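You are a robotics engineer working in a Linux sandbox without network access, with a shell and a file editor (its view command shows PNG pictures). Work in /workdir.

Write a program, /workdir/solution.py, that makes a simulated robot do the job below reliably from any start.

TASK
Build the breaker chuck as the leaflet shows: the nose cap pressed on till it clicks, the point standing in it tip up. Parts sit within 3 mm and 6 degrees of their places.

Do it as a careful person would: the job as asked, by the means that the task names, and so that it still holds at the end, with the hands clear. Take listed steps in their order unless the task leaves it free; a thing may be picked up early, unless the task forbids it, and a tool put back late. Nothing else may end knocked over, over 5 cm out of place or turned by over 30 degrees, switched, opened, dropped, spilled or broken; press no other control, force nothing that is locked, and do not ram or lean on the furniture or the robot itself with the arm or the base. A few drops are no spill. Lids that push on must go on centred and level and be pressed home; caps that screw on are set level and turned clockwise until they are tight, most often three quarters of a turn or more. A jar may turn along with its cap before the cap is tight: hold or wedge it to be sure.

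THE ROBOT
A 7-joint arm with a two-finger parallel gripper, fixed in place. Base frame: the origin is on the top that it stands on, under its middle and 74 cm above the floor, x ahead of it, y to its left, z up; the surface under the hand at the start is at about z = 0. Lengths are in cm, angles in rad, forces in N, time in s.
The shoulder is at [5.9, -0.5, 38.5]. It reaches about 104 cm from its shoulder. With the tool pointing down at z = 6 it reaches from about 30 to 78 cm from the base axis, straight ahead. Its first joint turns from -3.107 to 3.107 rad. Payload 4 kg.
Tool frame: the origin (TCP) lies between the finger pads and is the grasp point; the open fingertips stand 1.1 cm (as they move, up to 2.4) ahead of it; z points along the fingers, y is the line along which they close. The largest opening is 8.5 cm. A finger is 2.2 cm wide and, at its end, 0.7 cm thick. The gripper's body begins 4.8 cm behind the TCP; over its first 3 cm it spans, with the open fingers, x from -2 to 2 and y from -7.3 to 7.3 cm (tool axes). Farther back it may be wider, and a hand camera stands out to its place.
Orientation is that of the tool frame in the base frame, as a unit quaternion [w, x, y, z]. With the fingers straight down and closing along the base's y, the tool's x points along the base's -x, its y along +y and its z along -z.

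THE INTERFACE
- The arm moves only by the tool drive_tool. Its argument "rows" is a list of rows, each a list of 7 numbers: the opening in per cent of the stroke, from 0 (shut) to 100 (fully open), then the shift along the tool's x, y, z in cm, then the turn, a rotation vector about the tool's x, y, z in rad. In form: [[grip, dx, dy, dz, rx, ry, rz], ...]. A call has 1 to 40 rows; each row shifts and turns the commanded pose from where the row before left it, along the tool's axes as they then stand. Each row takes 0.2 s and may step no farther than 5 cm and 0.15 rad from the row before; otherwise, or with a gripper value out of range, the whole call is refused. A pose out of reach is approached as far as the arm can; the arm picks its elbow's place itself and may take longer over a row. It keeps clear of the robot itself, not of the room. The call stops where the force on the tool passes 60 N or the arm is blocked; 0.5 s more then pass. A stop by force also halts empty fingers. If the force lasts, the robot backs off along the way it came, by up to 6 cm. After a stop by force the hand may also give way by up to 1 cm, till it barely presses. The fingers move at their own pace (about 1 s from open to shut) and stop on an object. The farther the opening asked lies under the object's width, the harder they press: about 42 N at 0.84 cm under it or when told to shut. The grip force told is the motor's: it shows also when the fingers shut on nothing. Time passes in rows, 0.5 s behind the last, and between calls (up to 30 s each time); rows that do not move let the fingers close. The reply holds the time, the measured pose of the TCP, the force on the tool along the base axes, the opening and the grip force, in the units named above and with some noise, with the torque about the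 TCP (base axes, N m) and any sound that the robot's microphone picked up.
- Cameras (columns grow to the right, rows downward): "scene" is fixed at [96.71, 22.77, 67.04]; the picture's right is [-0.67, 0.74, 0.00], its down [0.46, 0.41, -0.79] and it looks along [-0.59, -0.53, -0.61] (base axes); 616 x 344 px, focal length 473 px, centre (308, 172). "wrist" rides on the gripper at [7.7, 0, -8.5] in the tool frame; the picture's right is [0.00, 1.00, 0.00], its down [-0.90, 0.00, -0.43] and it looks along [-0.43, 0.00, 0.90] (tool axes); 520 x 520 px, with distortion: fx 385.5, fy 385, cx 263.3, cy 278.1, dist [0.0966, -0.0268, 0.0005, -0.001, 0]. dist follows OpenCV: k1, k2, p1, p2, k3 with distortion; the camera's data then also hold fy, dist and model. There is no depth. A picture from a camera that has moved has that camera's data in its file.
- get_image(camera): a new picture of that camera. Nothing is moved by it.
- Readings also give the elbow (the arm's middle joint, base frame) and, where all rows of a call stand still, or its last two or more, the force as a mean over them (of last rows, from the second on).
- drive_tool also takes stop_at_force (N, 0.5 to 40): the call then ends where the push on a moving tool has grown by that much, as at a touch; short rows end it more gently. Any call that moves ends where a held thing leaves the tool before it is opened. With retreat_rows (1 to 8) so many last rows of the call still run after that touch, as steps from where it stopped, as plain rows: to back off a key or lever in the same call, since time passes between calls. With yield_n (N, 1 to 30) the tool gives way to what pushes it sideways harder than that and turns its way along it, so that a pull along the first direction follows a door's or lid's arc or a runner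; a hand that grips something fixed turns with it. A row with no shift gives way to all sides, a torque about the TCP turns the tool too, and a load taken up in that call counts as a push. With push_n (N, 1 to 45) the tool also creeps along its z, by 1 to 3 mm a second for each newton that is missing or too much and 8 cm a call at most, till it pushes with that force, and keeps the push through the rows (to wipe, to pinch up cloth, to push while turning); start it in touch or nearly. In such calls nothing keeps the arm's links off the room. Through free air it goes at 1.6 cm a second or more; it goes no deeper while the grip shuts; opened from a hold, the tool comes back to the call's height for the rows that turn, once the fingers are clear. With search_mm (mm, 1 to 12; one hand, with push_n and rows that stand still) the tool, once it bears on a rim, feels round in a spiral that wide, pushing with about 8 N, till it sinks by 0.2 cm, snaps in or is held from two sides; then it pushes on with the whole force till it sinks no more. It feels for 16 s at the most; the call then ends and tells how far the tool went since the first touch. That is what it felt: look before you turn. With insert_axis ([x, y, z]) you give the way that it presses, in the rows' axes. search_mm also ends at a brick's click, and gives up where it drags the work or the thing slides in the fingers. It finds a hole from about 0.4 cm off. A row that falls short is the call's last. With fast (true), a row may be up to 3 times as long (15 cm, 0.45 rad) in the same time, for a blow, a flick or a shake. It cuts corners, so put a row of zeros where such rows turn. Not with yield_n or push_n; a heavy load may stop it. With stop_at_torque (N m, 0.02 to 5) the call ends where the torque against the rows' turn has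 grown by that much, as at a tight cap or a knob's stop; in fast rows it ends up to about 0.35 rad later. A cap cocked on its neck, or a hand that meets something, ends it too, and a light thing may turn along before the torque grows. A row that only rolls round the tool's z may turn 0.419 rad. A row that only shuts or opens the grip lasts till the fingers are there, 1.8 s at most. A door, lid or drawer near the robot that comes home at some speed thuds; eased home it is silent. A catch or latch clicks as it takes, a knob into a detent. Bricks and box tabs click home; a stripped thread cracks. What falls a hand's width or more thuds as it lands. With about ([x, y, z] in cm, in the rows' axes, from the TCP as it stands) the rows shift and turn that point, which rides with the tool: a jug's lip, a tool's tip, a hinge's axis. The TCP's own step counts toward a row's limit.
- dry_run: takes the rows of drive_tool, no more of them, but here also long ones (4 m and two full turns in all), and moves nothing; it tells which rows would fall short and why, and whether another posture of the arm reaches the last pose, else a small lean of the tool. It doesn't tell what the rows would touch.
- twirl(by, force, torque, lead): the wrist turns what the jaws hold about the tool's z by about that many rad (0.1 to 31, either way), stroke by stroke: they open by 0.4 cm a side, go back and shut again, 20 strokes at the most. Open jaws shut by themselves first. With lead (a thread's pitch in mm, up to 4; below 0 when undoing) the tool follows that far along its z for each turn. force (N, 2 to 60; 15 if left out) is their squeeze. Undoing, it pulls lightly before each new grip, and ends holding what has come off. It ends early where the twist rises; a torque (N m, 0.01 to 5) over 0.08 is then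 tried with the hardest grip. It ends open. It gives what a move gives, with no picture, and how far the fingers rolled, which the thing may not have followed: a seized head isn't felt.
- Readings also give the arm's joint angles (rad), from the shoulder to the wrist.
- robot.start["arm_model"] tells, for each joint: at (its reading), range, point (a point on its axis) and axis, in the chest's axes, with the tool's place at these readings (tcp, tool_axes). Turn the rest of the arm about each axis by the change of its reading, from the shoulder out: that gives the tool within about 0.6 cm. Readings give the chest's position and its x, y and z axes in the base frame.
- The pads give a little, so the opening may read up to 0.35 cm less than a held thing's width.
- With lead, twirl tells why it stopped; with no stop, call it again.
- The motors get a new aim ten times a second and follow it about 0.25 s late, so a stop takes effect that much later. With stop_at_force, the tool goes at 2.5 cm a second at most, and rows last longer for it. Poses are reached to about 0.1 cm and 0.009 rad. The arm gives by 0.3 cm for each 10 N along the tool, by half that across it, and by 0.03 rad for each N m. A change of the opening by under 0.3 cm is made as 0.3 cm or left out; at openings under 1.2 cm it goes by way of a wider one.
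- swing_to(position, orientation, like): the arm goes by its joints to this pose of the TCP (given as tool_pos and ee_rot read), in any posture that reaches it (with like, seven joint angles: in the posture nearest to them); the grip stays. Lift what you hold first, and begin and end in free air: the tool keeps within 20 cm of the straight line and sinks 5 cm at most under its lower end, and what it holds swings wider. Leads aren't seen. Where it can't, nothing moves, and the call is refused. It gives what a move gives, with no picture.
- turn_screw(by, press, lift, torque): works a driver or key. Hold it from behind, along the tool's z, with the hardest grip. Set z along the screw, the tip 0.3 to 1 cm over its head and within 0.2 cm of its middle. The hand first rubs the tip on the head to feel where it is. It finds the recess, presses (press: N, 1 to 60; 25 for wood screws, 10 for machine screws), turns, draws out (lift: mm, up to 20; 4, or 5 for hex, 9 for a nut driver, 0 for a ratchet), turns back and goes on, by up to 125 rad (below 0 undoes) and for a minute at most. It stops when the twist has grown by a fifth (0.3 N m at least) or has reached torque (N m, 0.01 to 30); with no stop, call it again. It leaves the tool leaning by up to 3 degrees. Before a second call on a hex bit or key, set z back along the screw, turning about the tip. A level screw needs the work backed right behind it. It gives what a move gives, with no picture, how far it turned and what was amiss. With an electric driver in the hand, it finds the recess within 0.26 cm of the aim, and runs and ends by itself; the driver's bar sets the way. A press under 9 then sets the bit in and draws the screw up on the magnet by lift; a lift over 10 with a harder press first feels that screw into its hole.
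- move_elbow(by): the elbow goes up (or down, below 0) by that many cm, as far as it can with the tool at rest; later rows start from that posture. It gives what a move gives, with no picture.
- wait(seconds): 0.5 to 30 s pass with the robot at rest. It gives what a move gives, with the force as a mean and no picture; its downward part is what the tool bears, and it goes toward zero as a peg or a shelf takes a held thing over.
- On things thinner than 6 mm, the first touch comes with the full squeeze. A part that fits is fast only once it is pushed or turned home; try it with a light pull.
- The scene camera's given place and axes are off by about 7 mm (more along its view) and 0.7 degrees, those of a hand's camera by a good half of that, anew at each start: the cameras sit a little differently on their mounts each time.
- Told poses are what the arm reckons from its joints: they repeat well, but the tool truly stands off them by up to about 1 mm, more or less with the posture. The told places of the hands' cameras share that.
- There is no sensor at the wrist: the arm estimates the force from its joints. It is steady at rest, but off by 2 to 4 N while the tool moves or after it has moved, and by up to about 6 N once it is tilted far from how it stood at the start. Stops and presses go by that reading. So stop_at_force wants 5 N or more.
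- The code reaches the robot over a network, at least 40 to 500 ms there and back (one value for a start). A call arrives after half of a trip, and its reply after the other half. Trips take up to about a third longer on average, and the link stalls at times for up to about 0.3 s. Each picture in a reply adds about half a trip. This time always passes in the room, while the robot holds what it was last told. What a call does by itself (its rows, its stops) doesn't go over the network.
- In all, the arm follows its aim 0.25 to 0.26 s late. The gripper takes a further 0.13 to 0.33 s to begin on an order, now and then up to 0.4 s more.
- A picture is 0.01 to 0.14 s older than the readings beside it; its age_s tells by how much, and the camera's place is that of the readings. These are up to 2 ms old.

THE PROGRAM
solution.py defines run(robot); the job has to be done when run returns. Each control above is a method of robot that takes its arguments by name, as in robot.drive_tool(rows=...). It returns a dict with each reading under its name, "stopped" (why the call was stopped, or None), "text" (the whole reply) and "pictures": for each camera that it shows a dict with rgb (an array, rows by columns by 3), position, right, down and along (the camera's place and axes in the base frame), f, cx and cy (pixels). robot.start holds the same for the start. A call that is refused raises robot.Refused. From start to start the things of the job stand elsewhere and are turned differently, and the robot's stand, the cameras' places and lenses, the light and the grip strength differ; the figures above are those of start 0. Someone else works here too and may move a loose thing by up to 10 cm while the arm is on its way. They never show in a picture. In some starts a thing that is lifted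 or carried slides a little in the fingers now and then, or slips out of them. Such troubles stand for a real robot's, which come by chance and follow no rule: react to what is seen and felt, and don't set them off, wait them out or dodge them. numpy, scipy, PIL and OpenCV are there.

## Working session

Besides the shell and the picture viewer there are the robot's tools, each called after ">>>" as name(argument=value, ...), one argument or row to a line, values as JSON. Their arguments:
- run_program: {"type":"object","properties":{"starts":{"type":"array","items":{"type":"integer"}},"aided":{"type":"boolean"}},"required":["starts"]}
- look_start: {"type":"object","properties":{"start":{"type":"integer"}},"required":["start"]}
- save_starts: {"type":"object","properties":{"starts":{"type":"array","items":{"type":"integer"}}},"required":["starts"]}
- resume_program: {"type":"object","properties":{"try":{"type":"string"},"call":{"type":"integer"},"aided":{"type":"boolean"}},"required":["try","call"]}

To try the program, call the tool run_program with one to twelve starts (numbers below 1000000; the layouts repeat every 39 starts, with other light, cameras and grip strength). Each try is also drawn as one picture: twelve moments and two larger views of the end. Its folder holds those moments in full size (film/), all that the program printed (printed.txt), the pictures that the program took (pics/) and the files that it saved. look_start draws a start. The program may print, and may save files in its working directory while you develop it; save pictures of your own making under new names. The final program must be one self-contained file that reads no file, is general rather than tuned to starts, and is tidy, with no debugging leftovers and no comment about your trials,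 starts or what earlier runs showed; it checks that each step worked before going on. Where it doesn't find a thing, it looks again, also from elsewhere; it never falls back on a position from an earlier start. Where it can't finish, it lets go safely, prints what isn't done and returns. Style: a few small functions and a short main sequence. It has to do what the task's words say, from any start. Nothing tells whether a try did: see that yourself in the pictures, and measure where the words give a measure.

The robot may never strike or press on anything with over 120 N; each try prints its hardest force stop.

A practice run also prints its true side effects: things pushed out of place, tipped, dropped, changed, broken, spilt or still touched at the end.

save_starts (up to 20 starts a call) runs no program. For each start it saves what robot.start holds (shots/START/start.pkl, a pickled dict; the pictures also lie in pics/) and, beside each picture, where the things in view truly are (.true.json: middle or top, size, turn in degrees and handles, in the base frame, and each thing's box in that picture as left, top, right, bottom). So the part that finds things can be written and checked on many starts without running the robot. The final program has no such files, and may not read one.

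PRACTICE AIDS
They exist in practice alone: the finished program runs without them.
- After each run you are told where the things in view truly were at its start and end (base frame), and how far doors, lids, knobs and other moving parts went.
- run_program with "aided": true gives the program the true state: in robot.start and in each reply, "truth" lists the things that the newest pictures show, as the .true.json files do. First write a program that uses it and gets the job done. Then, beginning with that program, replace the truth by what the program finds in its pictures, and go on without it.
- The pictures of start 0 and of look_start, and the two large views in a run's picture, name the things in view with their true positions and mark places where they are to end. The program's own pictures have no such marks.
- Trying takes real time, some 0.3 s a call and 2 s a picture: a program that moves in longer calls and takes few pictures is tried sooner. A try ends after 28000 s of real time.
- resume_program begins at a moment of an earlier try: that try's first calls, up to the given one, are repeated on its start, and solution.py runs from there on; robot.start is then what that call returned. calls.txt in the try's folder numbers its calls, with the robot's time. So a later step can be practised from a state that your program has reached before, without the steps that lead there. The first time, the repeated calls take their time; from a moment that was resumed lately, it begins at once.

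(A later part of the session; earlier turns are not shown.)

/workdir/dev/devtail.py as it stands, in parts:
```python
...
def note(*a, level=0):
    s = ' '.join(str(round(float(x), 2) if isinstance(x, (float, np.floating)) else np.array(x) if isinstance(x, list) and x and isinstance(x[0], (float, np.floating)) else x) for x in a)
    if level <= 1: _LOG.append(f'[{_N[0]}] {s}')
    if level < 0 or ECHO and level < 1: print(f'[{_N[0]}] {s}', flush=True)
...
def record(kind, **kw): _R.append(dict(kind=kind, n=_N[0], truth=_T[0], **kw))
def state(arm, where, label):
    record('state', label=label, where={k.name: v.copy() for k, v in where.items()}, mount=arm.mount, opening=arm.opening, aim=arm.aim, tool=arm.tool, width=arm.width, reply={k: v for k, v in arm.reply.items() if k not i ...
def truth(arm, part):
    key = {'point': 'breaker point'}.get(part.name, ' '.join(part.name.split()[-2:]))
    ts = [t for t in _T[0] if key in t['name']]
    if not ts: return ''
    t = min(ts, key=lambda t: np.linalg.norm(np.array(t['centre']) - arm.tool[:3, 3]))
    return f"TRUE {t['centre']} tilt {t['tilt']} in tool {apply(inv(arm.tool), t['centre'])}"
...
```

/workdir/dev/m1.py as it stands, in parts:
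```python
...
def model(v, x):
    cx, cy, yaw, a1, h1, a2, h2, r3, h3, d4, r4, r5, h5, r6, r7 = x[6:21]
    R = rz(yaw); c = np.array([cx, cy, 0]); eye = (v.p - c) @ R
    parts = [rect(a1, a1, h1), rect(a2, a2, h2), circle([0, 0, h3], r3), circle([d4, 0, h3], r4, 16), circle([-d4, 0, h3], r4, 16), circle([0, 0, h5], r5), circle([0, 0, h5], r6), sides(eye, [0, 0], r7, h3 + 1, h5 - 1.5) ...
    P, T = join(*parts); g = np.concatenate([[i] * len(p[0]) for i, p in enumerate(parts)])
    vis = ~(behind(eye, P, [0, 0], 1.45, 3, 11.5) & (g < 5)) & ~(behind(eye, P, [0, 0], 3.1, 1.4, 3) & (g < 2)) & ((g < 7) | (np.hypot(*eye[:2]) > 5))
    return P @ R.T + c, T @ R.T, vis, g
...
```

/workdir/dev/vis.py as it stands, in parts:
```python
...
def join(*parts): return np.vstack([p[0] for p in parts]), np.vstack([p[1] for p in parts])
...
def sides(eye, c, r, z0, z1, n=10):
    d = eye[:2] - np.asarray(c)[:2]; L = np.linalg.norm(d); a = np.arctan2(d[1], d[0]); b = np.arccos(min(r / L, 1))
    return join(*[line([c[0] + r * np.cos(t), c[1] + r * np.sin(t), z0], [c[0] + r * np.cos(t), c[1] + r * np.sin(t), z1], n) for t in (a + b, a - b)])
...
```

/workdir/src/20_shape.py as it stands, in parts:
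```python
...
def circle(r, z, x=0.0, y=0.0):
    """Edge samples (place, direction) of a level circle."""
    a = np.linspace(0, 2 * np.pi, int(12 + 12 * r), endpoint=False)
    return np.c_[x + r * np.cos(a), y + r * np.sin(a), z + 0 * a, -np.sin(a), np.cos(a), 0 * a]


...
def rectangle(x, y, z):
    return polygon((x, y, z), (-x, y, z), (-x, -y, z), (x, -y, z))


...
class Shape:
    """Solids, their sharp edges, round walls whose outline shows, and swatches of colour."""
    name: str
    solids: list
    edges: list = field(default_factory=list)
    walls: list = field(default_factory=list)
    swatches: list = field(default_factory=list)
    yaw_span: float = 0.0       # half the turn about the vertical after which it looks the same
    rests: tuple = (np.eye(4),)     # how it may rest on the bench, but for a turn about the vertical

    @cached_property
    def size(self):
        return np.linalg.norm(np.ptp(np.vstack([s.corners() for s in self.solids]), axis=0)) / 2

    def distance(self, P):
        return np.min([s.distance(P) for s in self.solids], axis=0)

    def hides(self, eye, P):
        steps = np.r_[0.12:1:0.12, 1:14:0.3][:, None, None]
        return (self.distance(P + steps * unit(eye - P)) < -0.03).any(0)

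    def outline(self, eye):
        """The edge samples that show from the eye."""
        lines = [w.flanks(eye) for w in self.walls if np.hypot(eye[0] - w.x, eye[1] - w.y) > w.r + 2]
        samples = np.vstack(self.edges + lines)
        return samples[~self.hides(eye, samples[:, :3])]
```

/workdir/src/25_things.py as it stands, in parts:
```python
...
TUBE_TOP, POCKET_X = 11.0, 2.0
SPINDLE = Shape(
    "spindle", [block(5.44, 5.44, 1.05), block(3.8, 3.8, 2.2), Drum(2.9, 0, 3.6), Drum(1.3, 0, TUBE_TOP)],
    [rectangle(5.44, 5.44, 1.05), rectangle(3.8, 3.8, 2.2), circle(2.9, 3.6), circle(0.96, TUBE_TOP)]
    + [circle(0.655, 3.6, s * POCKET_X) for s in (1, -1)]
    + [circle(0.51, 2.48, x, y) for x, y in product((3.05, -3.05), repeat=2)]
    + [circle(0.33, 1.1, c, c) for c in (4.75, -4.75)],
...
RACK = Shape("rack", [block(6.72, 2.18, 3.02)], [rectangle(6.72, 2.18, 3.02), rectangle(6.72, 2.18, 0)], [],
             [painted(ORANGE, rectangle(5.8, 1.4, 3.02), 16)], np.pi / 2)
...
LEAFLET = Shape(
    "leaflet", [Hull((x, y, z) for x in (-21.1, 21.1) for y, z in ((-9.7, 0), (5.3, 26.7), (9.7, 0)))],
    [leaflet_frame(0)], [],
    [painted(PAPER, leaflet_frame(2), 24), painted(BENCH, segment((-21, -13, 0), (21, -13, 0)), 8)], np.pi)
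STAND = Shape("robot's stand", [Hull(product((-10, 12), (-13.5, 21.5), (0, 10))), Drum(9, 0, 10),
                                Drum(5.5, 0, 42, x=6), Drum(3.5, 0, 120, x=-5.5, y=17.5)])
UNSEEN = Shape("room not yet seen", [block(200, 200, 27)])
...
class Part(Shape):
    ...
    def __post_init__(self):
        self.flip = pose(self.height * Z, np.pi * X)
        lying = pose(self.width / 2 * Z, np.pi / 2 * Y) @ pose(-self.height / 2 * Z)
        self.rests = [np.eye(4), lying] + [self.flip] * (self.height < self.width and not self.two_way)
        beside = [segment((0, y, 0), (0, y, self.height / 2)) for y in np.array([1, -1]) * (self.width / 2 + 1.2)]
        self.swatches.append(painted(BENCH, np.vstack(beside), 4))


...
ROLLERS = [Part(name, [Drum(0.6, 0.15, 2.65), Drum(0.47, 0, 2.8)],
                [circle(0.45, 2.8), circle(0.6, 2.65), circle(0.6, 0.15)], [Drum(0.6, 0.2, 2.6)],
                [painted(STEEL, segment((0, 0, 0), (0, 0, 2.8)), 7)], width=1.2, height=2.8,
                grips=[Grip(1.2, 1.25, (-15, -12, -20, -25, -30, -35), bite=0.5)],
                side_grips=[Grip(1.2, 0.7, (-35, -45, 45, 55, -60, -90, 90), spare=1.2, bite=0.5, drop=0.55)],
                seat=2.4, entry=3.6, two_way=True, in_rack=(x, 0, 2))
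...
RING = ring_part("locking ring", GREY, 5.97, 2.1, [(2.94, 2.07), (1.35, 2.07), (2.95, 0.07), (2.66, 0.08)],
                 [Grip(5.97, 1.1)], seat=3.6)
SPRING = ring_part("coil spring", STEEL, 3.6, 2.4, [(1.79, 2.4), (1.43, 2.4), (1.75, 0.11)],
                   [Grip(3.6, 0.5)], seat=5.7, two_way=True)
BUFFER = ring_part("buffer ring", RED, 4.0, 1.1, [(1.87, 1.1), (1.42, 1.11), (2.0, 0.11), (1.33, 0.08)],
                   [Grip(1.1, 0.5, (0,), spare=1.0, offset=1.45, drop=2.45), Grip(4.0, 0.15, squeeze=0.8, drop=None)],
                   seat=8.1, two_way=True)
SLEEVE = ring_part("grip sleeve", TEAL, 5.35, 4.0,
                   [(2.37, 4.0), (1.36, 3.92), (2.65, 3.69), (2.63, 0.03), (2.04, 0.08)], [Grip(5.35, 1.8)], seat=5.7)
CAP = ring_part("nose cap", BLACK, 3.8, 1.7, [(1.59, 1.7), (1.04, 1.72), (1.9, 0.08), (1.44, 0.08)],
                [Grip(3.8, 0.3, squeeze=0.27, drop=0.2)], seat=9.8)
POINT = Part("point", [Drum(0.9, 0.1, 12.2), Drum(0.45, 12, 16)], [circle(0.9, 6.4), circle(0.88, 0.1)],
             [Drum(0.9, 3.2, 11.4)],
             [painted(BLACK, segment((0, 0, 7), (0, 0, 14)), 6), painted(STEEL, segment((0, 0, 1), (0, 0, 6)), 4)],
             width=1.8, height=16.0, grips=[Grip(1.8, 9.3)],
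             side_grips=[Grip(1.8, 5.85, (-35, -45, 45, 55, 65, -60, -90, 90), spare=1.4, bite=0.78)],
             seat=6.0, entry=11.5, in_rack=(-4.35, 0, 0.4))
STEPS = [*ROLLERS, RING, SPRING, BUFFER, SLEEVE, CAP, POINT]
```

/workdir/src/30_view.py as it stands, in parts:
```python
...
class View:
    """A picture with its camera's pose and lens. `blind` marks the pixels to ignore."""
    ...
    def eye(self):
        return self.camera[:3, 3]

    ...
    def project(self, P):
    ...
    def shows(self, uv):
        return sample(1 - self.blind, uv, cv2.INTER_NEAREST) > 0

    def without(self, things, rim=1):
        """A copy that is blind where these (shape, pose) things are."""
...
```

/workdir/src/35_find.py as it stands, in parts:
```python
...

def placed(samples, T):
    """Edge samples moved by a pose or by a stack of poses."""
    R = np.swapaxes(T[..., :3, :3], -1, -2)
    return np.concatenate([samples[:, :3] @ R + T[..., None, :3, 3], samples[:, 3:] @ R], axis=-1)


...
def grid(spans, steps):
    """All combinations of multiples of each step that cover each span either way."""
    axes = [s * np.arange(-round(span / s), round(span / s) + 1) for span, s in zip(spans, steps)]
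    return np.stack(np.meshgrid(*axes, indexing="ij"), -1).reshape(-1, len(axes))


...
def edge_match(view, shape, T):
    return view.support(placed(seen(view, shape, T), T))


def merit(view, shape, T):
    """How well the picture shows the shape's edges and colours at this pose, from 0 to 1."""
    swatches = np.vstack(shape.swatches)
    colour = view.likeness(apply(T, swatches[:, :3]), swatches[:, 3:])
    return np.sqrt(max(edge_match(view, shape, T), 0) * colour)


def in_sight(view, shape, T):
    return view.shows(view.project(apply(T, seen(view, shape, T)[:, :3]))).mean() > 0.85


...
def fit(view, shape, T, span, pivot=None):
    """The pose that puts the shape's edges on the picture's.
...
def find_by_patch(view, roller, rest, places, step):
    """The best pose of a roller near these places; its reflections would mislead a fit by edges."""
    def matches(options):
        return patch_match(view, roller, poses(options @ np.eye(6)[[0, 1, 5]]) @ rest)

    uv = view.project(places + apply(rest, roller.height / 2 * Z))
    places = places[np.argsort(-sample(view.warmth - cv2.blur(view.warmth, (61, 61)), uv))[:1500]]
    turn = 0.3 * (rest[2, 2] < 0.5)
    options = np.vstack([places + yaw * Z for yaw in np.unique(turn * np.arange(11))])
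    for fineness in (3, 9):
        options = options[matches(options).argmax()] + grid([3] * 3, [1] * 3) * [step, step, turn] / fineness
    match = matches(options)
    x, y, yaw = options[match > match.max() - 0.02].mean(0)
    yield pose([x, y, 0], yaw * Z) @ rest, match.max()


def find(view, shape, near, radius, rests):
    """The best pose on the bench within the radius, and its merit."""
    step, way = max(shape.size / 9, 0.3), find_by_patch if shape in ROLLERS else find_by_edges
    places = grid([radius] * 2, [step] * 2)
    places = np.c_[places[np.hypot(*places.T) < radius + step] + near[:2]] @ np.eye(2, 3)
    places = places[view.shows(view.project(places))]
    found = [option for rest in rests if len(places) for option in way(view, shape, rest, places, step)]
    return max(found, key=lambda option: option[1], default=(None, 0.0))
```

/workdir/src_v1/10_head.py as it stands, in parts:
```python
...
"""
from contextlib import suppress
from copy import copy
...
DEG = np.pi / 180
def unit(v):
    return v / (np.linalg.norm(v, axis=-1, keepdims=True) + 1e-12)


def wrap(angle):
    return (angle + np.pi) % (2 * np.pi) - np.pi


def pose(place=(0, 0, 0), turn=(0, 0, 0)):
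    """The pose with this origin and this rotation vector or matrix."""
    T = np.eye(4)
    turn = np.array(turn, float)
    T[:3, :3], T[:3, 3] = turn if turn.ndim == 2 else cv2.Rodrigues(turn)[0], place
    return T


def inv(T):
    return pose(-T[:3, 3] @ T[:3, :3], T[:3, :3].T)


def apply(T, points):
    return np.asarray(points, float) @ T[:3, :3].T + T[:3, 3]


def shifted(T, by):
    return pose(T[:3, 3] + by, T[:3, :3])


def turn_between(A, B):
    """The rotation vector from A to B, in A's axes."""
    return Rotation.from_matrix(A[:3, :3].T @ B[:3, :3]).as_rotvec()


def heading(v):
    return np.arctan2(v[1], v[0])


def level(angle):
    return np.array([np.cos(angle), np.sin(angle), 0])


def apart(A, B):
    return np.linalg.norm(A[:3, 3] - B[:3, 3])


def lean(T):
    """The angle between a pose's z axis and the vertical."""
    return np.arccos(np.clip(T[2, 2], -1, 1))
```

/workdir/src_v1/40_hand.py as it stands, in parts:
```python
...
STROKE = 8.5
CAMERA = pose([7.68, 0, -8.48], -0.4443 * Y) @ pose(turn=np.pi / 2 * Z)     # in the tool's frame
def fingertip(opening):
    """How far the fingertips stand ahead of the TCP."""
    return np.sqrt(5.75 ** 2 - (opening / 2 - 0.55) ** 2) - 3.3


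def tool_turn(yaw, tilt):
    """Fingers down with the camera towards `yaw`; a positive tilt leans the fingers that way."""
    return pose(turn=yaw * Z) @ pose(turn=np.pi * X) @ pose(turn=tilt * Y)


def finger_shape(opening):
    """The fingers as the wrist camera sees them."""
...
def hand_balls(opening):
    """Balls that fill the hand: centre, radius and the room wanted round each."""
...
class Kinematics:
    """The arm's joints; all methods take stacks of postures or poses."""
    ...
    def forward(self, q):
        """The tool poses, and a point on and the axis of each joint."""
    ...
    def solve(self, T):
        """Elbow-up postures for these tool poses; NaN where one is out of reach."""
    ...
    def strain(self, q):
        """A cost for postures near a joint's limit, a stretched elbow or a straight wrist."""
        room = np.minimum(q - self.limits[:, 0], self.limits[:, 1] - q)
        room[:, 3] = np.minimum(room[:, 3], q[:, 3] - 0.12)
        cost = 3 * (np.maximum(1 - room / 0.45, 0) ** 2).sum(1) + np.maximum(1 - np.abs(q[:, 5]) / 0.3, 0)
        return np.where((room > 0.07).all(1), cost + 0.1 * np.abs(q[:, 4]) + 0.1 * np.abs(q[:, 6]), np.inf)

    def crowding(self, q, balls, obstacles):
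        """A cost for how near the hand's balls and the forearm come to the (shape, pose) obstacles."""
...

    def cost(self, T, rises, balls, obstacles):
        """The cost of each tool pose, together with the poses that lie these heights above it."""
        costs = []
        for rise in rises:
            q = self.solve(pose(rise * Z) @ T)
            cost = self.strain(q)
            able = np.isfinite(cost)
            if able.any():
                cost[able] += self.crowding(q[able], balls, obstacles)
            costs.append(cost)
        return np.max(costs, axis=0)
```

```bash
cd /workdir && python - <<'E'
s=open('src/35_find.py').read()
i=s.index('def find(')
s=s[:i]+'''def find(view, shape, near, radius, rests=(np.eye(4),)):
    """The best pose on the bench within the radius, and its merit. The likeliest way to rest comes first."""
    step, way = max(shape.size / 9, 0.3), find_by_patch if shape in ROLLERS else find_by_edges
    places = grid([radius] * 2, [step] * 2)
    places = np.c_[places[np.hypot(*places.T) < radius + step] + near[:2]] @ np.eye(2, 3)
    places, best = places[view.shows(view.project(places))], Find(0.0, None)
    for i, rest in enumerate(rests):
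        if len(places) and best.merit < 0.65:
            for T, quality in way(view, shape, rest, places, step):
                best = better(best, Find(quality - 0.05 * (i > 0), T))
    return best
'''
s=s.replace("@ rest, match.max()","@ rest, max(match.max(), 0) ** 2")
s=s.replace('''def placed(samples, T):''','''Find = namedtuple("Find", "merit pose")


def better(a, b):
    return b if b.merit > a.merit else a


def placed(samples, T):''')
open('src/35_find.py','w').write(s)
s=open('src/10_head.py').read()
s=s.replace("from contextlib","from collections import namedtuple\nfrom contextlib")
open('src/10_head.py','w').write(s)
s=open('src/25_things.py').read()
s=s.replace('''        self.rests = [np.eye(4), lying] + [self.flip] * (self.height < self.width and not self.two_way)
''','''        if self.height > self.width:
            self.rests = [lying, np.eye(4)]
        else:
            self.rests = [np.eye(4), lying] + [self.flip] * (not self.two_way)
''')
s=s.replace("spare=1.4, bite=0.78)","spare=1.4, bite=0.78, drop=0.6)")
open('src/25_things.py','w').write(s)
s=open('src/20_shape.py').read()
s=s.replace("# how it may rest on the bench, but for a turn about the vertical","# how it may rest on the bench, the likeliest way first")
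open('src/20_shape.py','w').write(s)

s=open('src/40_hand.py').read()
i=s.index('    def cost(self')
s=s[:i]+'''    def cost(self, T, rises, balls, obstacles, posture=None):
        """The cost of each tool pose with those at these heights above it, and of getting there from the posture."""
        costs = []
        for rise in rises:
            q = self.solve(pose(rise * Z) @ T)
            cost = self.strain(q)
            able = np.isfinite(cost)
            if able.any():
                cost[able] += self.crowding(q[able], balls, obstacles)
                cost[able] += 0 if posture is None else 0.15 * np.abs(q[able] - posture).sum(1)
            costs.append(cost)
        return np.max(costs, axis=0)
'''
open('src/40_hand.py','w').write(s)
E
cat > src/50_arm.py <<'E'


# ---------------------------------------------------------------- moving the arm

class Setback(Exception):
    """A step did not work."""


@dataclass
class Held:
    """A part with its grip and its pose in the tool's frame; the camera sees it `bias` away from there."""
    part: Part
    grip: Grip
    pose: np.ndarray
    bias: np.ndarray = field(default_factory=lambda: np.zeros(3))

    def tool_at(self, T):
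        """The tool's pose when the part has pose T."""
        return T @ inv(self.pose)

    def balls(self):
        """Balls that fill the part, like those of the hand."""
        width, height = self.part.width, self.part.height
        n = int(np.ceil(height / width))
        centres = apply(self.pose, np.outer((np.arange(n) + 0.5) * height / n, Z))
        return np.c_[centres, np.tile([np.hypot(width, height / n) / 2, 3], (n, 1))]


def obstacles(where, *but):
    """The (shape, pose) pairs that the arm has to keep clear of."""
    things = [(thing, T) for thing, T in where.items() if thing not in but]
    return things + [(STAND, np.eye(4))] + [(UNSEEN, np.eye(4))] * (LEAFLET not in where)


class Arm:
    """The robot's controls, with the commanded pose (`aim`) and the measured one (`tool`) kept track of."""

    def __init__(self, robot):
        self.robot, self.model = robot, Kinematics(robot.start)
        self.mount, self.opening, self.held, self.heard, self.offsets = CAMERA, STROKE, None, "", []
        self.read(robot.start)

    def read(self, reply, aim=None):
        w, x, y, z = reply["ee_rot"]
        self.tool = pose(reply["tool_pos"], Rotation.from_quat([x, y, z, w]).as_matrix())
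        self.joints, self.width = np.array(reply["joint angles"]), reply["grip_width"]
        self.heard += str(reply.get("heard") or "")
        self.aim = self.tool if aim is None or apart(aim, self.tool) > 1.5 else aim
        self.reply = reply  # DEV
        if self.held and "left the tool" in str(reply.get("stopped")):
            raise Setback(f"the {self.held.part.name} slipped in the fingers")

    def row(self, shift=(0, 0, 0), turn=(0, 0, 0)):
        return [float(v) for v in (100 * min(self.opening / STROKE, 1), *shift, *turn)]

    def grip(self, opening):
        self.opening = min(max(opening, 0), STROKE)
        for _ in range(3):
            reply = self.robot.drive_tool(rows=[self.row()] * 2)
            self.read(reply, self.aim)
            if not reply["stopped"]:
                break

    def let_go(self, opening):
        self.held = None
        self.grip(opening)

    def move(self, goal, step=4.0, force=None):
        """Goes straight to the goal, `step` in each row. False if a touch or a block stopped it."""
        start, way, turn = self.aim, goal[:3, 3] - self.aim[:3, 3], turn_between(self.aim, goal)
        n = int(min(40, 1 + max(np.linalg.norm(way) / step, np.linalg.norm(turn) / 0.08)))
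        rows = [self.row(way / n @ (start @ pose(turn=turn * i / n))[:3, :3], turn / n) for i in range(n)]
        reply = self.robot.drive_tool(rows=rows, **({"stop_at_force": force} if force else {}))
        done = 1.0
        if reply["stopped"]:
            done = (np.array(reply["tool_pos"]) - start[:3, 3]) @ way / (way @ way + 1e-9)
        self.read(reply, shifted(start @ pose(turn=done * turn), done * way))
        return not reply["stopped"]

    def rise(self, by, step=4.0):
        if by > 0:
            self.move(shifted(self.aim, by * Z), step)

    def swing(self, posture, goal):
        x, y, z, w = Rotation.from_matrix(goal[:3, :3]).as_quat().tolist()
        try:
            reply = self.robot.swing_to(position=goal[:3, 3].tolist(), orientation=[w, x, y, z],
                                        like=posture.tolist())
            self.read(reply, goal)
        except self.robot.Refused:
            note("REFUSED", self.joints, posture, level=-1)  # DEV
            self.move(goal, force=15)
        if apart(self.tool, goal) > 1.5 or np.linalg.norm(turn_between(self.tool, goal)) > 0.15:
            raise Setback("the arm was stopped on its way")

    def travel(self, goal, where):
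        """Goes to the goal by the joints, lifting the arm at the shoulder as far as the things call for."""
        end, balls = self.model.solve(goal[None])[0], hand_balls(self.width)
        balls = np.vstack([balls, self.held.balls()]) if self.held else balls
        lift, routes = np.array([0, -1, 0, 0, 0, 0.5 * (abs(end[5]) < 1.4), 0]), []
        for a, b in product((0, 0.15, 0.3, 0.5, 0.8), repeat=2):
            stops = np.array([self.joints, self.joints + a * lift, end + b * lift, end])
            stops = stops.clip(*self.model.limits.T)
            path = np.vstack([np.linspace(p, q, n + 1)[1:] for p, q, n in zip(stops, stops[1:], (6, 30, 6))])
            costs = self.model.crowding(path, balls, obstacles(where))
            routes.append((costs.max() + costs.mean() + 1.5 * (a + b), stops))
        cost, stops = min(routes, key=lambda route: route[0])
        if not np.isfinite(cost + end.sum()):
            raise Setback("there is no free way")
        postures = [q for a, b in zip(stops, stops[1:])
                    for q in np.linspace(a, b, 1 + int(np.ceil(np.abs(b - a).max() / 1.3)))[1:]]
        note("travel", goal[:3, 3], "cost", cost, "lifts", stops[0, 1] - stops[1, 1], stops[3, 1] - stops[2, 1], len(postures), "q", end)  # DEV
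        for q in postures[:-1]:
            self.swing(q, self.model.forward(q[None])[0][0])
        self.swing(end, goal)

    def look(self):
        """A wrist picture. The camera's told pose, less its steady offset, is the finest reading of the tool's."""
        view = View(self.robot.get_image(camera="wrist")["pictures"]["wrist"])
        told = view.camera @ inv(CAMERA)
        self.offsets.append(self.tool[:3, 3] - told[:3, 3])
        self.tool = shifted(told, np.median(self.offsets, axis=0))
        view.camera = self.tool @ self.mount
        return view.without([(finger_shape(self.width), self.tool)])

    def overlook(self):
        return View(self.robot.get_image(camera="scene")["pictures"]["scene"])
E
cat > src/60_survey.py <<'E'


# ---------------------------------------------------------------- looking round

YAWS = np.arange(-180, 180, 15) * DEG
SURE, LIKELY = 0.58, 0.45       # merits of a find


def look_at(arm, where, place, distance, yaw=None, tilt=25 * DEG):
    """A wrist picture of the place from about this distance, with the tool about so turned."""
    options = np.array(list(product(YAWS, np.arange(-15, 70, 10) * DEG, (1, 1.2))))
    tools = np.array([pose(place) @ tool_turn(a, t) @ pose(-apply(CAMERA, k * distance * Z))
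                      for a, t, k in options])
    cost = arm.model.cost(tools, [0], hand_balls(STROKE), obstacles(where))
    wanted = heading(place - arm.model.foot) if yaw is None else yaw
    cost += wrap(options[:, 0] - wanted) ** 2 + 3 * (options[:, 1] - tilt) ** 2 + 3 * (options[:, 2] - 1)
    if not np.isfinite(cost.min()):
        raise Setback("there is no place to look from")
    if arm.opening < STROKE:
        arm.grip(STROKE)
    arm.travel(tools[cost.argmin()], where)
    return arm.look()


def alone(view, where, thing):
    """The view without all the other things."""
    return view.without([(other, T) for other, T in where.items() if other is not thing])


def find_anywhere(view, where, thing, rests=(np.eye(4),)):
    near = where[SPINDLE][:3, 3] if SPINDLE in where else np.array([40, 10])
    found = find(alone(view, where, thing), thing, near, 70, rests)
    note("spot", thing.name, found.merit, *([found.pose[:3, 3], lean(found.pose) / DEG] if found.merit else []), level=1)  # DEV
    return Find(found.merit + 0.15 * (thing is SPINDLE), found.pose)


def spot(view, where, things):
    """Brings what is known of these upright things up to date with the picture."""
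    for thing in things:
        found = Find(0.0, None)
        if thing in where:
            if not in_sight(alone(view, where, thing), thing, where[thing]):
                continue
            found = find(alone(view, where, thing), thing, where.pop(thing)[:3, 3], 3)
        if found.merit < SURE:
            found = find_anywhere(view, where, thing)
        if found.merit > SURE:
            where[thing] = found.pose


def outlooks(arm, where):
    """Pictures of what is under the hand, then of the whole bench."""
    if SPINDLE in where:
        middle = where[SPINDLE][:3, 3]
        places = [middle + r * level(a * DEG) for r, n in ((14, 3), (36, 7)) for a in np.arange(n) * 360 / n]
    else:
        places = [arm.model.foot + 55 * level(a * DEG) for a in (30, 0, -30, 60, 90, -65)]
    for i, place in enumerate([arm.tool[:3, 3] * [1, 1, 0], *places]):
        with suppress(Setback):
            yield look_at(arm, where, place, 50 if i else 40)
        if i % 4 == 1:
            yield arm.overlook()


def search(arm, where, thing):
    """Looks from place to place until the thing is found, however it rests."""
    found = Find(0.0, None)
    for view in outlooks(arm, where):
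        found = better(found, find_anywhere(view, where, thing, thing.rests))
        if found.merit > SURE:
            break
    if found.merit < LIKELY:
        raise Setback(f"the {thing.name} is nowhere to be seen")
    where[thing] = found.pose


def spindle_in(view, T, span):
    """The spindle's pose as this picture shows it, the pockets' direction included."""
    fits = [fit(view, SPINDLE, T @ pose(turn=a * Z), span) for a in (0, np.pi / 2)]
    return max(fits, key=lambda F: edge_match(view, SPINDLE, F))


def calibrate(arm, where):
    """Measures the spindle from several sides, and with it how the camera sits on the hand."""
    outward, sightings = heading(where[SPINDLE][:3, 3] - arm.model.foot), []
    for turn, tilt, distance in ((0, 25, 28), (-100, 0, 25), (0, -15, 22), (100, 0, 25)):
        view = look_at(arm, where, where[SPINDLE][:3, 3] + 4 * Z, distance, outward + turn * DEG, tilt * DEG)
        T = spindle_in(view, where[SPINDLE], [1.4, 1.4, 0.4, 0.008, 0.008, 0.04])
        note("calib", T[:3, 3], heading(T[:3, 0]) / DEG, edge_match(view, SPINDLE, T))  # DEV
        if edge_match(view, SPINDLE, T) > 0.45:
            sightings.append((view, T, arm.tool))
    if len(sightings) < 3:
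        del where[SPINDLE]
        raise Setback("the spindle can't be measured")
    marks = np.vstack([rectangle(4.5, 4.5, 1.5)[::6, :3], circle(1, TUBE_TOP)[::6, :3], circle(2, 3.6)[::6, :3]])
    first = sightings[0][1]
    flip = [pose(turn=np.pi / 2 * round(turn_between(T, first)[2] / (np.pi / 2)) * Z) for _, T, _ in sightings]
    pixels = [view.project(apply(T @ F, marks)) for (view, T, _), F in zip(sightings, flip)]

    def misses(x):
        for view, _, tool in sightings:
            view.camera = tool @ CAMERA @ pose(x[:3], x[3:6])
        P = apply(pose([x[6], x[7], 0], x[8] * Z), marks)
        found = [view.project(P) - uv for (view, _, _), uv in zip(sightings, pixels)]
        return np.r_[np.ravel(found) / 2, x[:3] / 0.4, x[3:6] / 0.008]

    x = least_squares(misses, np.r_[np.zeros(6), first[:2, 3], heading(first[:3, 0])], x_scale="jac").x
    note("mount", x[:3], x[3:6] / DEG, "spindle", x[6:8], x[8] / DEG, "rms px", 2 * misses(x)[:-6].std())  # DEV
    arm.mount = CAMERA @ pose(x[:3], x[3:6])
    turns = [pose([x[6], x[7], 0], (x[8] + a) * Z) for a in (0, np.pi / 2)]
    where[SPINDLE] = max(turns, key=lambda T: sum(edge_match(view, SPINDLE, T) for view, _, _ in sightings))
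    note("pockets", [sum(edge_match(view, SPINDLE, T) for view, _, _ in sightings) for T in turns])  # DEV


def stock_rack(arm, where):
    """Finds which end of the rack holds the point, and notes the parts that stand in it."""
    for turn in (0, 0.8, -0.8, 1.6):
        yaw = heading(where[RACK][:3, 3] - arm.model.foot) + turn
        view = look_at(arm, where, where[RACK][:3, 3] + 6 * Z, 38, yaw, 15 * DEG)
        rack = fit(view, RACK, where[RACK], [1.5, 1.5, 0, 0, 0, 0.08])
        ends = [rack @ pose(turn=a * Z) for a in (0, np.pi)]
        merits = [merit(view, POINT, fit(view, POINT, T @ pose(POINT.in_rack), [0.4, 0.4, 0, 0, 0, 0])) for T in ends]
        note("rack ends", merits, edge_match(view, RACK, rack))  # DEV
        if max(merits) > min(merits) + 0.15:
            where[RACK] = ends[np.argmax(merits)]
            where.update({part: where[RACK] @ pose(part.in_rack) for part in STEPS if part.in_rack})
            return
    del where[RACK]
    raise Setback("the point isn't seen in the rack")


def survey(arm, where):
    """Finds everything on the bench and measures the spindle closely."""
    things = [SPINDLE, RACK, LEAFLET, SLEEVE, BUFFER, RING, CAP, SPRING]
    if not where:
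        spot(View(arm.robot.start["pictures"]["scene"]), where, things)
        arm.rise(43 - arm.aim[2, 3])
    if SPINDLE not in where:
        search(arm, where, SPINDLE)
    spot(look_at(arm, where, where[SPINDLE][:3, 3], 55), where, things)
    for thing in things:
        if thing not in where:
            search(arm, where, thing)
        if thing is LEAFLET:
            stock_rack(arm, where)
    calibrate(arm, where)
E
cat > src/70_job.py <<'E'


# ---------------------------------------------------------------- choosing a grasp

ABOVE = 8.0     # height from which the hand looks at a part before it takes it


def grasp_pose(grip, tilt):
    """The tool's pose in the part's frame, with the camera towards x."""
    corner = 1.1 * (abs(np.cos(tilt)) + abs(np.sin(tilt)))
    pad = (grip.low + corner) * Z - np.sign(tilt) * max(corner - grip.bite, 0) * X
    return pose(pad) @ tool_turn(0, tilt) @ pose([0, grip.offset, 1.1 - fingertip(grip.width)])


def seats(arm, where, part):
    """The poses that the part may have in the chuck, and a cost for each."""
    if part not in ROLLERS:
        return [(where[SPINDLE] @ pose(part.seat * Z, a * Z), 0) for a in YAWS]
    pockets = [where[SPINDLE] @ pose(turn=a * Z) @ pose([POCKET_X, 0, part.seat]) for a in (0, np.pi)]
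    pockets.sort(key=lambda T: -np.linalg.norm(T[:3, 3] - arm.model.foot))
    taken = [where[other] for other in ROLLERS if other is not part and other in where]
    return [(T @ pose(turn=a * Z), 10 * i) for i, T in enumerate(pockets) for a in (0, np.pi)
            if all(apart(T, other) > 2 for other in taken)]


def best_seat(arm, where, held, posture=None):
    """The seat that the hand reaches best with the part held like this, and its cost."""
    part, grip = held.part, held.grip
    if grip.drop is None:
        return None, np.inf
    options, top = seats(arm, where, part), part.entry - part.seat
    cost = arm.model.cost(held.tool_at(np.array([T for T, _ in options])), [grip.drop + 0.1, top + 1, top + 5],
                          hand_balls(grip.width + 0.6), obstacles(where, part), posture)
    cost += [extra for _, extra in options]
    return options[cost.argmin()][0], cost.min()


def plan_grasp(arm, where, part):
    """The best tool pose to take the part, and how it will be held. A hold that can't put it in comes last."""
    standing, plans = abs(where[part][2, 2]) > 0.5, []
    for grip, end in product(part.grips if standing else part.side_grips, (np.eye(4), part.flip)):
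        for tilt in np.array(grip.tilts) * DEG:
            grasp = grasp_pose(grip, tilt)
            tools = np.array([where[part] @ end @ pose(turn=a * Z) @ grasp for a in YAWS])
            tools = tools[(np.abs(tools[:, 2, 1]) < 0.1) & (tools[:, 2, 2] < -0.45)]
            if not len(tools):
                continue
            cost = arm.model.cost(tools, [0, 3, ABOVE], hand_balls(grip.width + grip.spare),
                                  obstacles(where, part), arm.joints)
            if part in ROLLERS and part in racked(where):
                cost += 5 * (1 - np.abs(tools[:, :3, 1] @ where[RACK][:3, 1]))
            if np.isfinite(cost.min()):
                held = Held(part, grip, inv(grasp if part.two_way else end @ grasp))
                onward = min(best_seat(arm, where, held)[1], 30 + 12 * held.pose[2, 2])
                liking = (2 if tilt > 0 or not standing else 6) * abs(tilt - grip.tilts[0] * DEG)
                plans.append((cost.min() + onward + liking * (1 if standing else 0.2), tools[cost.argmin()], held))
                note("option", tilt / DEG, cost.min(), onward, level=2)  # DEV
    if not plans:
        raise Setback(f"the fingers can't get at the {part.name}")
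    best = min(plans, key=lambda plan: plan[0])  # DEV
    note("plan", part.name, where[part][:3, 3], "lean", lean(where[part]) / DEG, "cost", best[0], "tilt", (np.pi - lean(best[2].pose)) / DEG, "yaw", heading(-np.cross(best[1][:3, 1], Z)) / DEG)  # DEV
    return min(plans, key=lambda plan: plan[0])[1:]


# ---------------------------------------------------------------- taking a part

def racked(where):
    return [part for part in STEPS
            if part.in_rack and part in where and apart(where[part], where[RACK] @ pose(part.in_rack)) < 0.1]


def locate(view, where, part):
    """Measures the part anew in a close picture; forgets it if it isn't there."""
    stock = racked(where)
    if part in stock:
        where[RACK] = fit(view.without([(p, where[p]) for p in stock]), RACK, where[RACK], [1.2, 1.2, 0, 0, 0, 0.06])
        where.update({p: where[RACK] @ pose(p.in_rack) for p in stock})
        note("rack", where[RACK][:3, 3], edge_match(view, RACK, where[RACK]), "part", edge_match(view, part, where[part]))  # DEV
        return
    T = where.pop(part)
    rests = sorted(part.rests, key=lambda rest: abs(lean(rest) - lean(T)))
    found = find(alone(view, where, part), part, apply(T, part.height / 2 * Z), 13, rests)
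    note("close", part.name, found.merit, *([found.pose[:3, 3], lean(found.pose) / DEG] if found.merit else []))  # DEV
    if found.merit > LIKELY:
        where[part] = found.pose


def hover(arm, where, part):
    """Brings the open hand over the part. Returns the tool's pose for the grasp, and how it will hold."""
    measured = False
    for _ in range(6):
        if part not in where:
            search(arm, where, part)
        tool, held = plan_grasp(arm, where, part)
        opening, over = min(held.grip.width + held.grip.spare, STROKE), shifted(tool, ABOVE * Z)
        if arm.opening != opening:
            arm.grip(opening)
        if measured and apart(over, arm.aim) < 1 and np.linalg.norm(turn_between(over, arm.aim)) < 0.3:
            return tool, held
        arm.travel(over, where)
        locate(arm.look(), where, part)
        measured = part in where
    raise Setback(f"the {part.name} can't be pinned down")


def sight_between_fingers(arm, where, held):
    """Makes sure that the part is still there, and learns how far along its line of sight the camera errs."""
    view, part = arm.look(), held.part
    T = arm.tool @ held.pose
    ray = unit(apply(T, part.height * Z) - view.eye)
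    pivot = pose(T[:3, 3], Rotation.align_vectors([ray, arm.tool[:3, 1]], [Z, Y], [1e3, 1])[0].as_matrix())
    F = fit(view, part, T, [0.2, 0.3, 0.4, 0, 0, 0], pivot)
    note("between", (F[:3, 3] - T[:3, 3]) @ pivot[:3, :3], edge_match(view, part, F), truth(arm, part))  # DEV
    if edge_match(view, part, F) < 0.2:
        del where[part]
        raise Setback(f"the {part.name} isn't between the fingers")
    held.bias = (F[:3, 3] - T[:3, 3]) @ ray * ray @ arm.tool[:3, :3]


def take(arm, where, part):
    """Grips the part and lifts it."""
    tool, held = hover(arm, where, part)
    arm.move(shifted(tool, (ABOVE - 1) * Z))
    reached = arm.move(shifted(tool, 1.5 * Z), 0.5, force=10) and arm.move(tool, 0.25, force=8)
    if not reached and arm.tool[2, 3] > tool[2, 3] + 0.2:
        raise Setback(f"the fingers met something at the {part.name}")
    if not part.in_rack:
        sight_between_fingers(arm, where, held)
    arm.grip(held.grip.width - held.grip.squeeze)
    note("gripped", arm.width, arm.reply["grip_force"], "off", (inv(tool) @ arm.tool)[:3, 3])  # DEV
    arm.held = held
    del where[part]
    arm.rise(3, 0.6)
    arm.rise(ABOVE - 3, 2)
    watch(arm)


def watch(arm):
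    """Makes sure that the part is in the hand, and follows it if it has slid. Returns the picture."""
    view, held = arm.look(), arm.held
    part, grip = held.part, held.grip
    flat = min(arm.width / part.width, 1) if part in (BUFFER, CAP) and not grip.offset else 1
    shape = replace(part, edges=[edge * np.tile([1, flat, 1], 2) for edge in part.edges], swatches=[])
    T, y = arm.tool @ shifted(held.pose, held.bias), arm.tool[:3, 1]
    pivot = pose(apply(arm.tool, (fingertip(grip.width) - 1.1) * Z),
                 Rotation.align_vectors([y, T[:3, 2]], [Y, Z])[0].as_matrix())
    roll = 0.04 if grip.offset else 0.003
    still = fit(view, shape, T, [0.08, 0.06, 0.04, roll, 0.008 + roll, 0], pivot)
    slid = fit(view, shape, T, [0.3, 0.06, 0.9, roll, 0.2, 0], pivot)
    matches = [edge_match(view, shape, P) for P in (still, slid)]
    record("hand", part=part.name, hold=held.pose, bias=held.bias, tool=arm.tool, mount=arm.mount, width=arm.width, still=still, slid=slid)  # DEV
    d = [inv(pivot) @ P @ inv(T) @ pivot for P in (still, slid)]  # DEV
    note("in hand", *[x for D in d for x in (D[:3, 3], turn_between(np.eye(4), D)[1] / DEG)], np.array(matches), "w", arm.width, arm.reply["grip_force"], truth(arm, part), "SLID" * int(matches[1] > matches[0] + 0.2))  # DEV
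    soft = part in (BUFFER, CAP)
    if (soft and max(matches) < 0.25) or (not soft and arm.width < grip.width - 0.5):
        arm.held = None
        raise Setback(f"the {part.name} isn't in the hand")
    held.pose = shifted(inv(arm.tool) @ (slid if matches[1] > matches[0] + 0.2 else still), -held.bias)
    return view


def free_places(arm, where):
    """Handy spots on the bench with room round them, the best first."""
    spots = np.array([arm.model.foot + r * level(a * DEG) for r in (45, 52, 59, 66) for a in range(-60, 91, 6)])
    room = np.min([shape.distance(apply(inv(T), spots + Z)) for shape, T in obstacles(where)], axis=0)
    far = np.linalg.norm(spots - where[SPINDLE][:3, 3], axis=1)
    return spots[np.argsort(far + 5 * np.maximum(12 - room, 0))[:6]]


def set_down(arm, where):
    """Puts the held part on a free spot of the bench: upright if the hand can, else on its side."""
    held, spots = arm.held, free_places(arm, where)
    part, opening = held.part, held.grip.width + held.grip.spare
    lying = min(part.rests, key=lambda rest: abs(rest[2, 2]))
    rests = [(np.eye(4), 0), (lying, 20), (lying @ pose(turn=np.pi * Z), 20)]
    places = np.array([pose(spot, a * Z) @ rest for rest, _ in rests for spot in spots for a in YAWS])
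    cost = arm.model.cost(held.tool_at(places), [0.2, 3, ABOVE], hand_balls(opening), obstacles(where), arm.joints)
    cost += np.repeat([extra + 0.2 * i for _, extra in rests for i in range(len(spots))], len(YAWS))
    cost += 2 * (places[:, :3, 2] * unit(places[:, :3, 3] - arm.model.foot)).sum(1)
    if not np.isfinite(cost.min()):
        raise Setback(f"there is no room to put the {part.name} down")
    place = places[cost.argmin()]
    note("set down", place[:3, 3], lean(place) / DEG, cost.min())  # DEV
    arm.travel(shifted(held.tool_at(place), 6 * Z), where)
    watch(arm)
    arm.move(shifted(held.tool_at(place), Z), 1.0, force=10)
    arm.move(shifted(held.tool_at(place), -0.05 * Z), 0.15, force=6)
    arm.let_go(opening)
    where[part] = place
    arm.rise(ABOVE + part.height - held.grip.low, 2)


# ---------------------------------------------------------------- putting it in

def line_up(arm, where, seat):
    """Brings the held part just over its rim. Returns the tool's pose for the seat."""
    held = arm.held
    over = (held.part.entry - held.part.seat + 0.6) * Z
    tool = held.tool_at(seat)
    for _ in range(3):
        arm.move(shifted(tool, over), 1.0, force=10)
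        view = watch(arm)
        hidden = [(held.part, arm.tool @ held.pose)] + [(part, where[part]) for part in STEPS if part in where]
        spindle = fit(view.without(hidden, rim=3), SPINDLE, where[SPINDLE], [0.1, 0.1, 0.05, 0.002, 0.002, 0.002])
        place = apply(spindle @ inv(where[SPINDLE]), seat[:3, 3] + over) - over
        tool = held.tool_at(pose(place, seat[:3, :3]))
        note("line up", place + over - (arm.tool @ held.pose)[:3, 3], "spindle", spindle[:3, 3] - where[SPINDLE][:3, 3], "aim off", arm.tool[:3, 3] - arm.aim[:3, 3], turn_between(arm.aim, arm.tool) / DEG)  # DEV
        if apart(shifted(tool, over), arm.aim) < 0.35:
            arm.move(shifted(tool, over), 0.2)
            return tool
    raise Setback(f"the {held.part.name} can't be lined up")


def push_home(arm, tool):
    """Goes down to the tool pose unless something bears. True if it got there."""
    for force in (7, 10):
        through = arm.move(shifted(tool, -0.1 * Z), 0.2, force=force)
        note("push", arm.tool[:3, 3] - tool[:3, 3], arm.force if 0 else arm.reply["ft_force"], arm.width, through)  # DEV
        if through or arm.tool[2, 3] - tool[2, 3] < 0.15:
            break
    return arm.tool[2, 3] - tool[2, 3] < 0.3


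def put_in(arm, where, seat):
    """Carries the held part to its seat, lowers it in and lets go. A roller comes in from the side."""
    held = arm.held
    part, grip = held.part, held.grip
    over = (part.entry - part.seat + 0.6) * Z
    aside = (seat[:3, 3] - where[SPINDLE][:3, 3]) * [1, 1, 0] / POCKET_X
    arm.travel(shifted(held.tool_at(seat), over + aside + (9.5 if part in ROLLERS else 3.5) * Z), where)
    watch(arm)
    if part in ROLLERS and not arm.move(shifted(held.tool_at(seat), over + aside + Z), force=12):
        raise Setback("the hand met something at the spindle")
    if not any(push_home(arm, shifted(line_up(arm, where, seat), grip.drop * Z)) for _ in range(3)):
        raise Setback(f"the {part.name} doesn't go in")
    arm.look(); note("at release", truth(arm, part))  # DEV
    arm.let_go(grip.width + 0.75 * grip.spare)
    arm.move(shifted(arm.aim, 2 * Z + 0.7 * aside), 0.7)
    arm.rise(max(TUBE_TOP + 1, part.seat + part.height) + 3 - arm.aim[2, 3] + fingertip(arm.width))


def shows_seated(view, arm, where, part):
    """True if the picture shows the part in its seat; then that is noted."""
    shape = replace(part)
    shape.swatches = part.swatches[:-1]
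    for seat, _ in seats(arm, where, part)[:4 if part in ROLLERS else 1:2]:
        T = fit(view, shape, seat, [0.1, 0.1, 0.15, 0.01, 0.01, 0])
        record("check", part=part.name, where={k.name: v for k, v in where.items()}, tool=arm.tool, mount=arm.mount, width=arm.width, seat=seat)  # DEV
        note("check", part.name, T[:3, 3] - seat[:3, 3], lean(T) / DEG, edge_match(view, shape, T), merit(view, shape, T), truth(arm, part), level=0)  # DEV
        if merit(view, shape, T) > 0.3:
            where[part] = seat
            return True
    return False


def is_seated(arm, where, part):
    """Whether the part is seen in its seat, from where the hand is or else from other sides."""
    spindle = where[SPINDLE][:3, 3]
    if part in where or np.linalg.norm((arm.tool[:3, 3] - spindle)[:2]) > 9:
        return False
    outward = heading(spindle - arm.model.foot)
    return shows_seated(arm.look(), arm, where, part) or any(
        shows_seated(look_at(arm, where, spindle + (part.seat + part.height) * Z, 24, outward + turn, 0),
                     arm, where, part) for turn in (-1.3, 1.3))


def press_cap(arm, where):
    """Presses on the cap with both fingertips until it clicks."""
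    top = where[SPINDLE][:3, 3] + (CAP.seat + CAP.height + fingertip(2)) * Z
    tools = np.array([pose(top) @ tool_turn(a, 0) for a in YAWS])
    tool = tools[arm.model.cost(tools, [0, 6], hand_balls(2), obstacles(where, SPINDLE, *STEPS), arm.joints).argmin()]
    arm.grip(2)
    arm.travel(shifted(tool, 4 * Z), where)
    for force in (22, 30, 38):
        arm.move(shifted(tool, 1.5 * Z), 1.0, force=10)
        arm.move(shifted(tool, -Z), 0.12, force=force)
        home = "snap" in arm.heard or "click" in arm.heard
        note("press", CAP.seat + arm.tool[2, 3] - tool[2, 3], arm.reply["ft_force"], arm.width, arm.heard, truth(arm, CAP))  # DEV
        arm.move(shifted(tool, 5 * Z), 1.0)
        if home:
            return
    raise Setback("the nose cap doesn't click")


# ---------------------------------------------------------------- the job

def back_off(arm, where):
    """After a setback: finds out whether the hand still holds anything, and lifts it into free air."""
    with suppress(Setback):
        if arm.held:
            watch(arm)
    depth = max(fingertip(arm.width), -apply(arm.tool, arm.held.pose[:3, 3])[2] + arm.tool[2, 3] if arm.held else 0)
    with suppress(Setback):
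        arm.rise(TUBE_TOP + 4 + depth - arm.aim[2, 3], 1.5)


def persist(arm, where, step, *what):
    """Does a step, anew after each setback."""
    for tries_left in reversed(range(6)):
        try:
            return step(arm, where, *what)
        except Setback as setback:
            note("SETBACK", setback, *[truth(arm, p) for p in what], level=-1)  # DEV
            state(arm, where, "setback " + " ".join(p.name for p in what))  # DEV
            back_off(arm, where)
            if not tries_left:
                raise


def install(arm, where, part):
    """Gets the part into its seat from wherever it is, by way of the bench if it needs another grip."""
    for _ in range(5):
        if arm.held:
            set_down(arm, where)
        if is_seated(arm, where, part):
            return
        state(arm, where, part.name)  # DEV
        take(arm, where, part)
        seat, cost = best_seat(arm, where, arm.held, arm.joints)
        if np.isfinite(cost):
            put_in(arm, where, seat)
    raise Setback(f"the {part.name} won't stay in its seat")


def run(robot):
    arm, where, to_do = Arm(robot), {}, list(STEPS)
    try:
        persist(arm, where, survey)
        while to_do:
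            persist(arm, where, install, to_do[0])
            if to_do[0] is CAP:
                persist(arm, where, press_cap)
            to_do.pop(0)
        print("The chuck is built.")
    except (Setback, robot.Refused) as setback:
        print(f"Stopped: {setback}. Not done: {', '.join(part.name for part in to_do)}.")
    arm.rise(8)
E
python dev/build.py
```

```text
1324 lines
```

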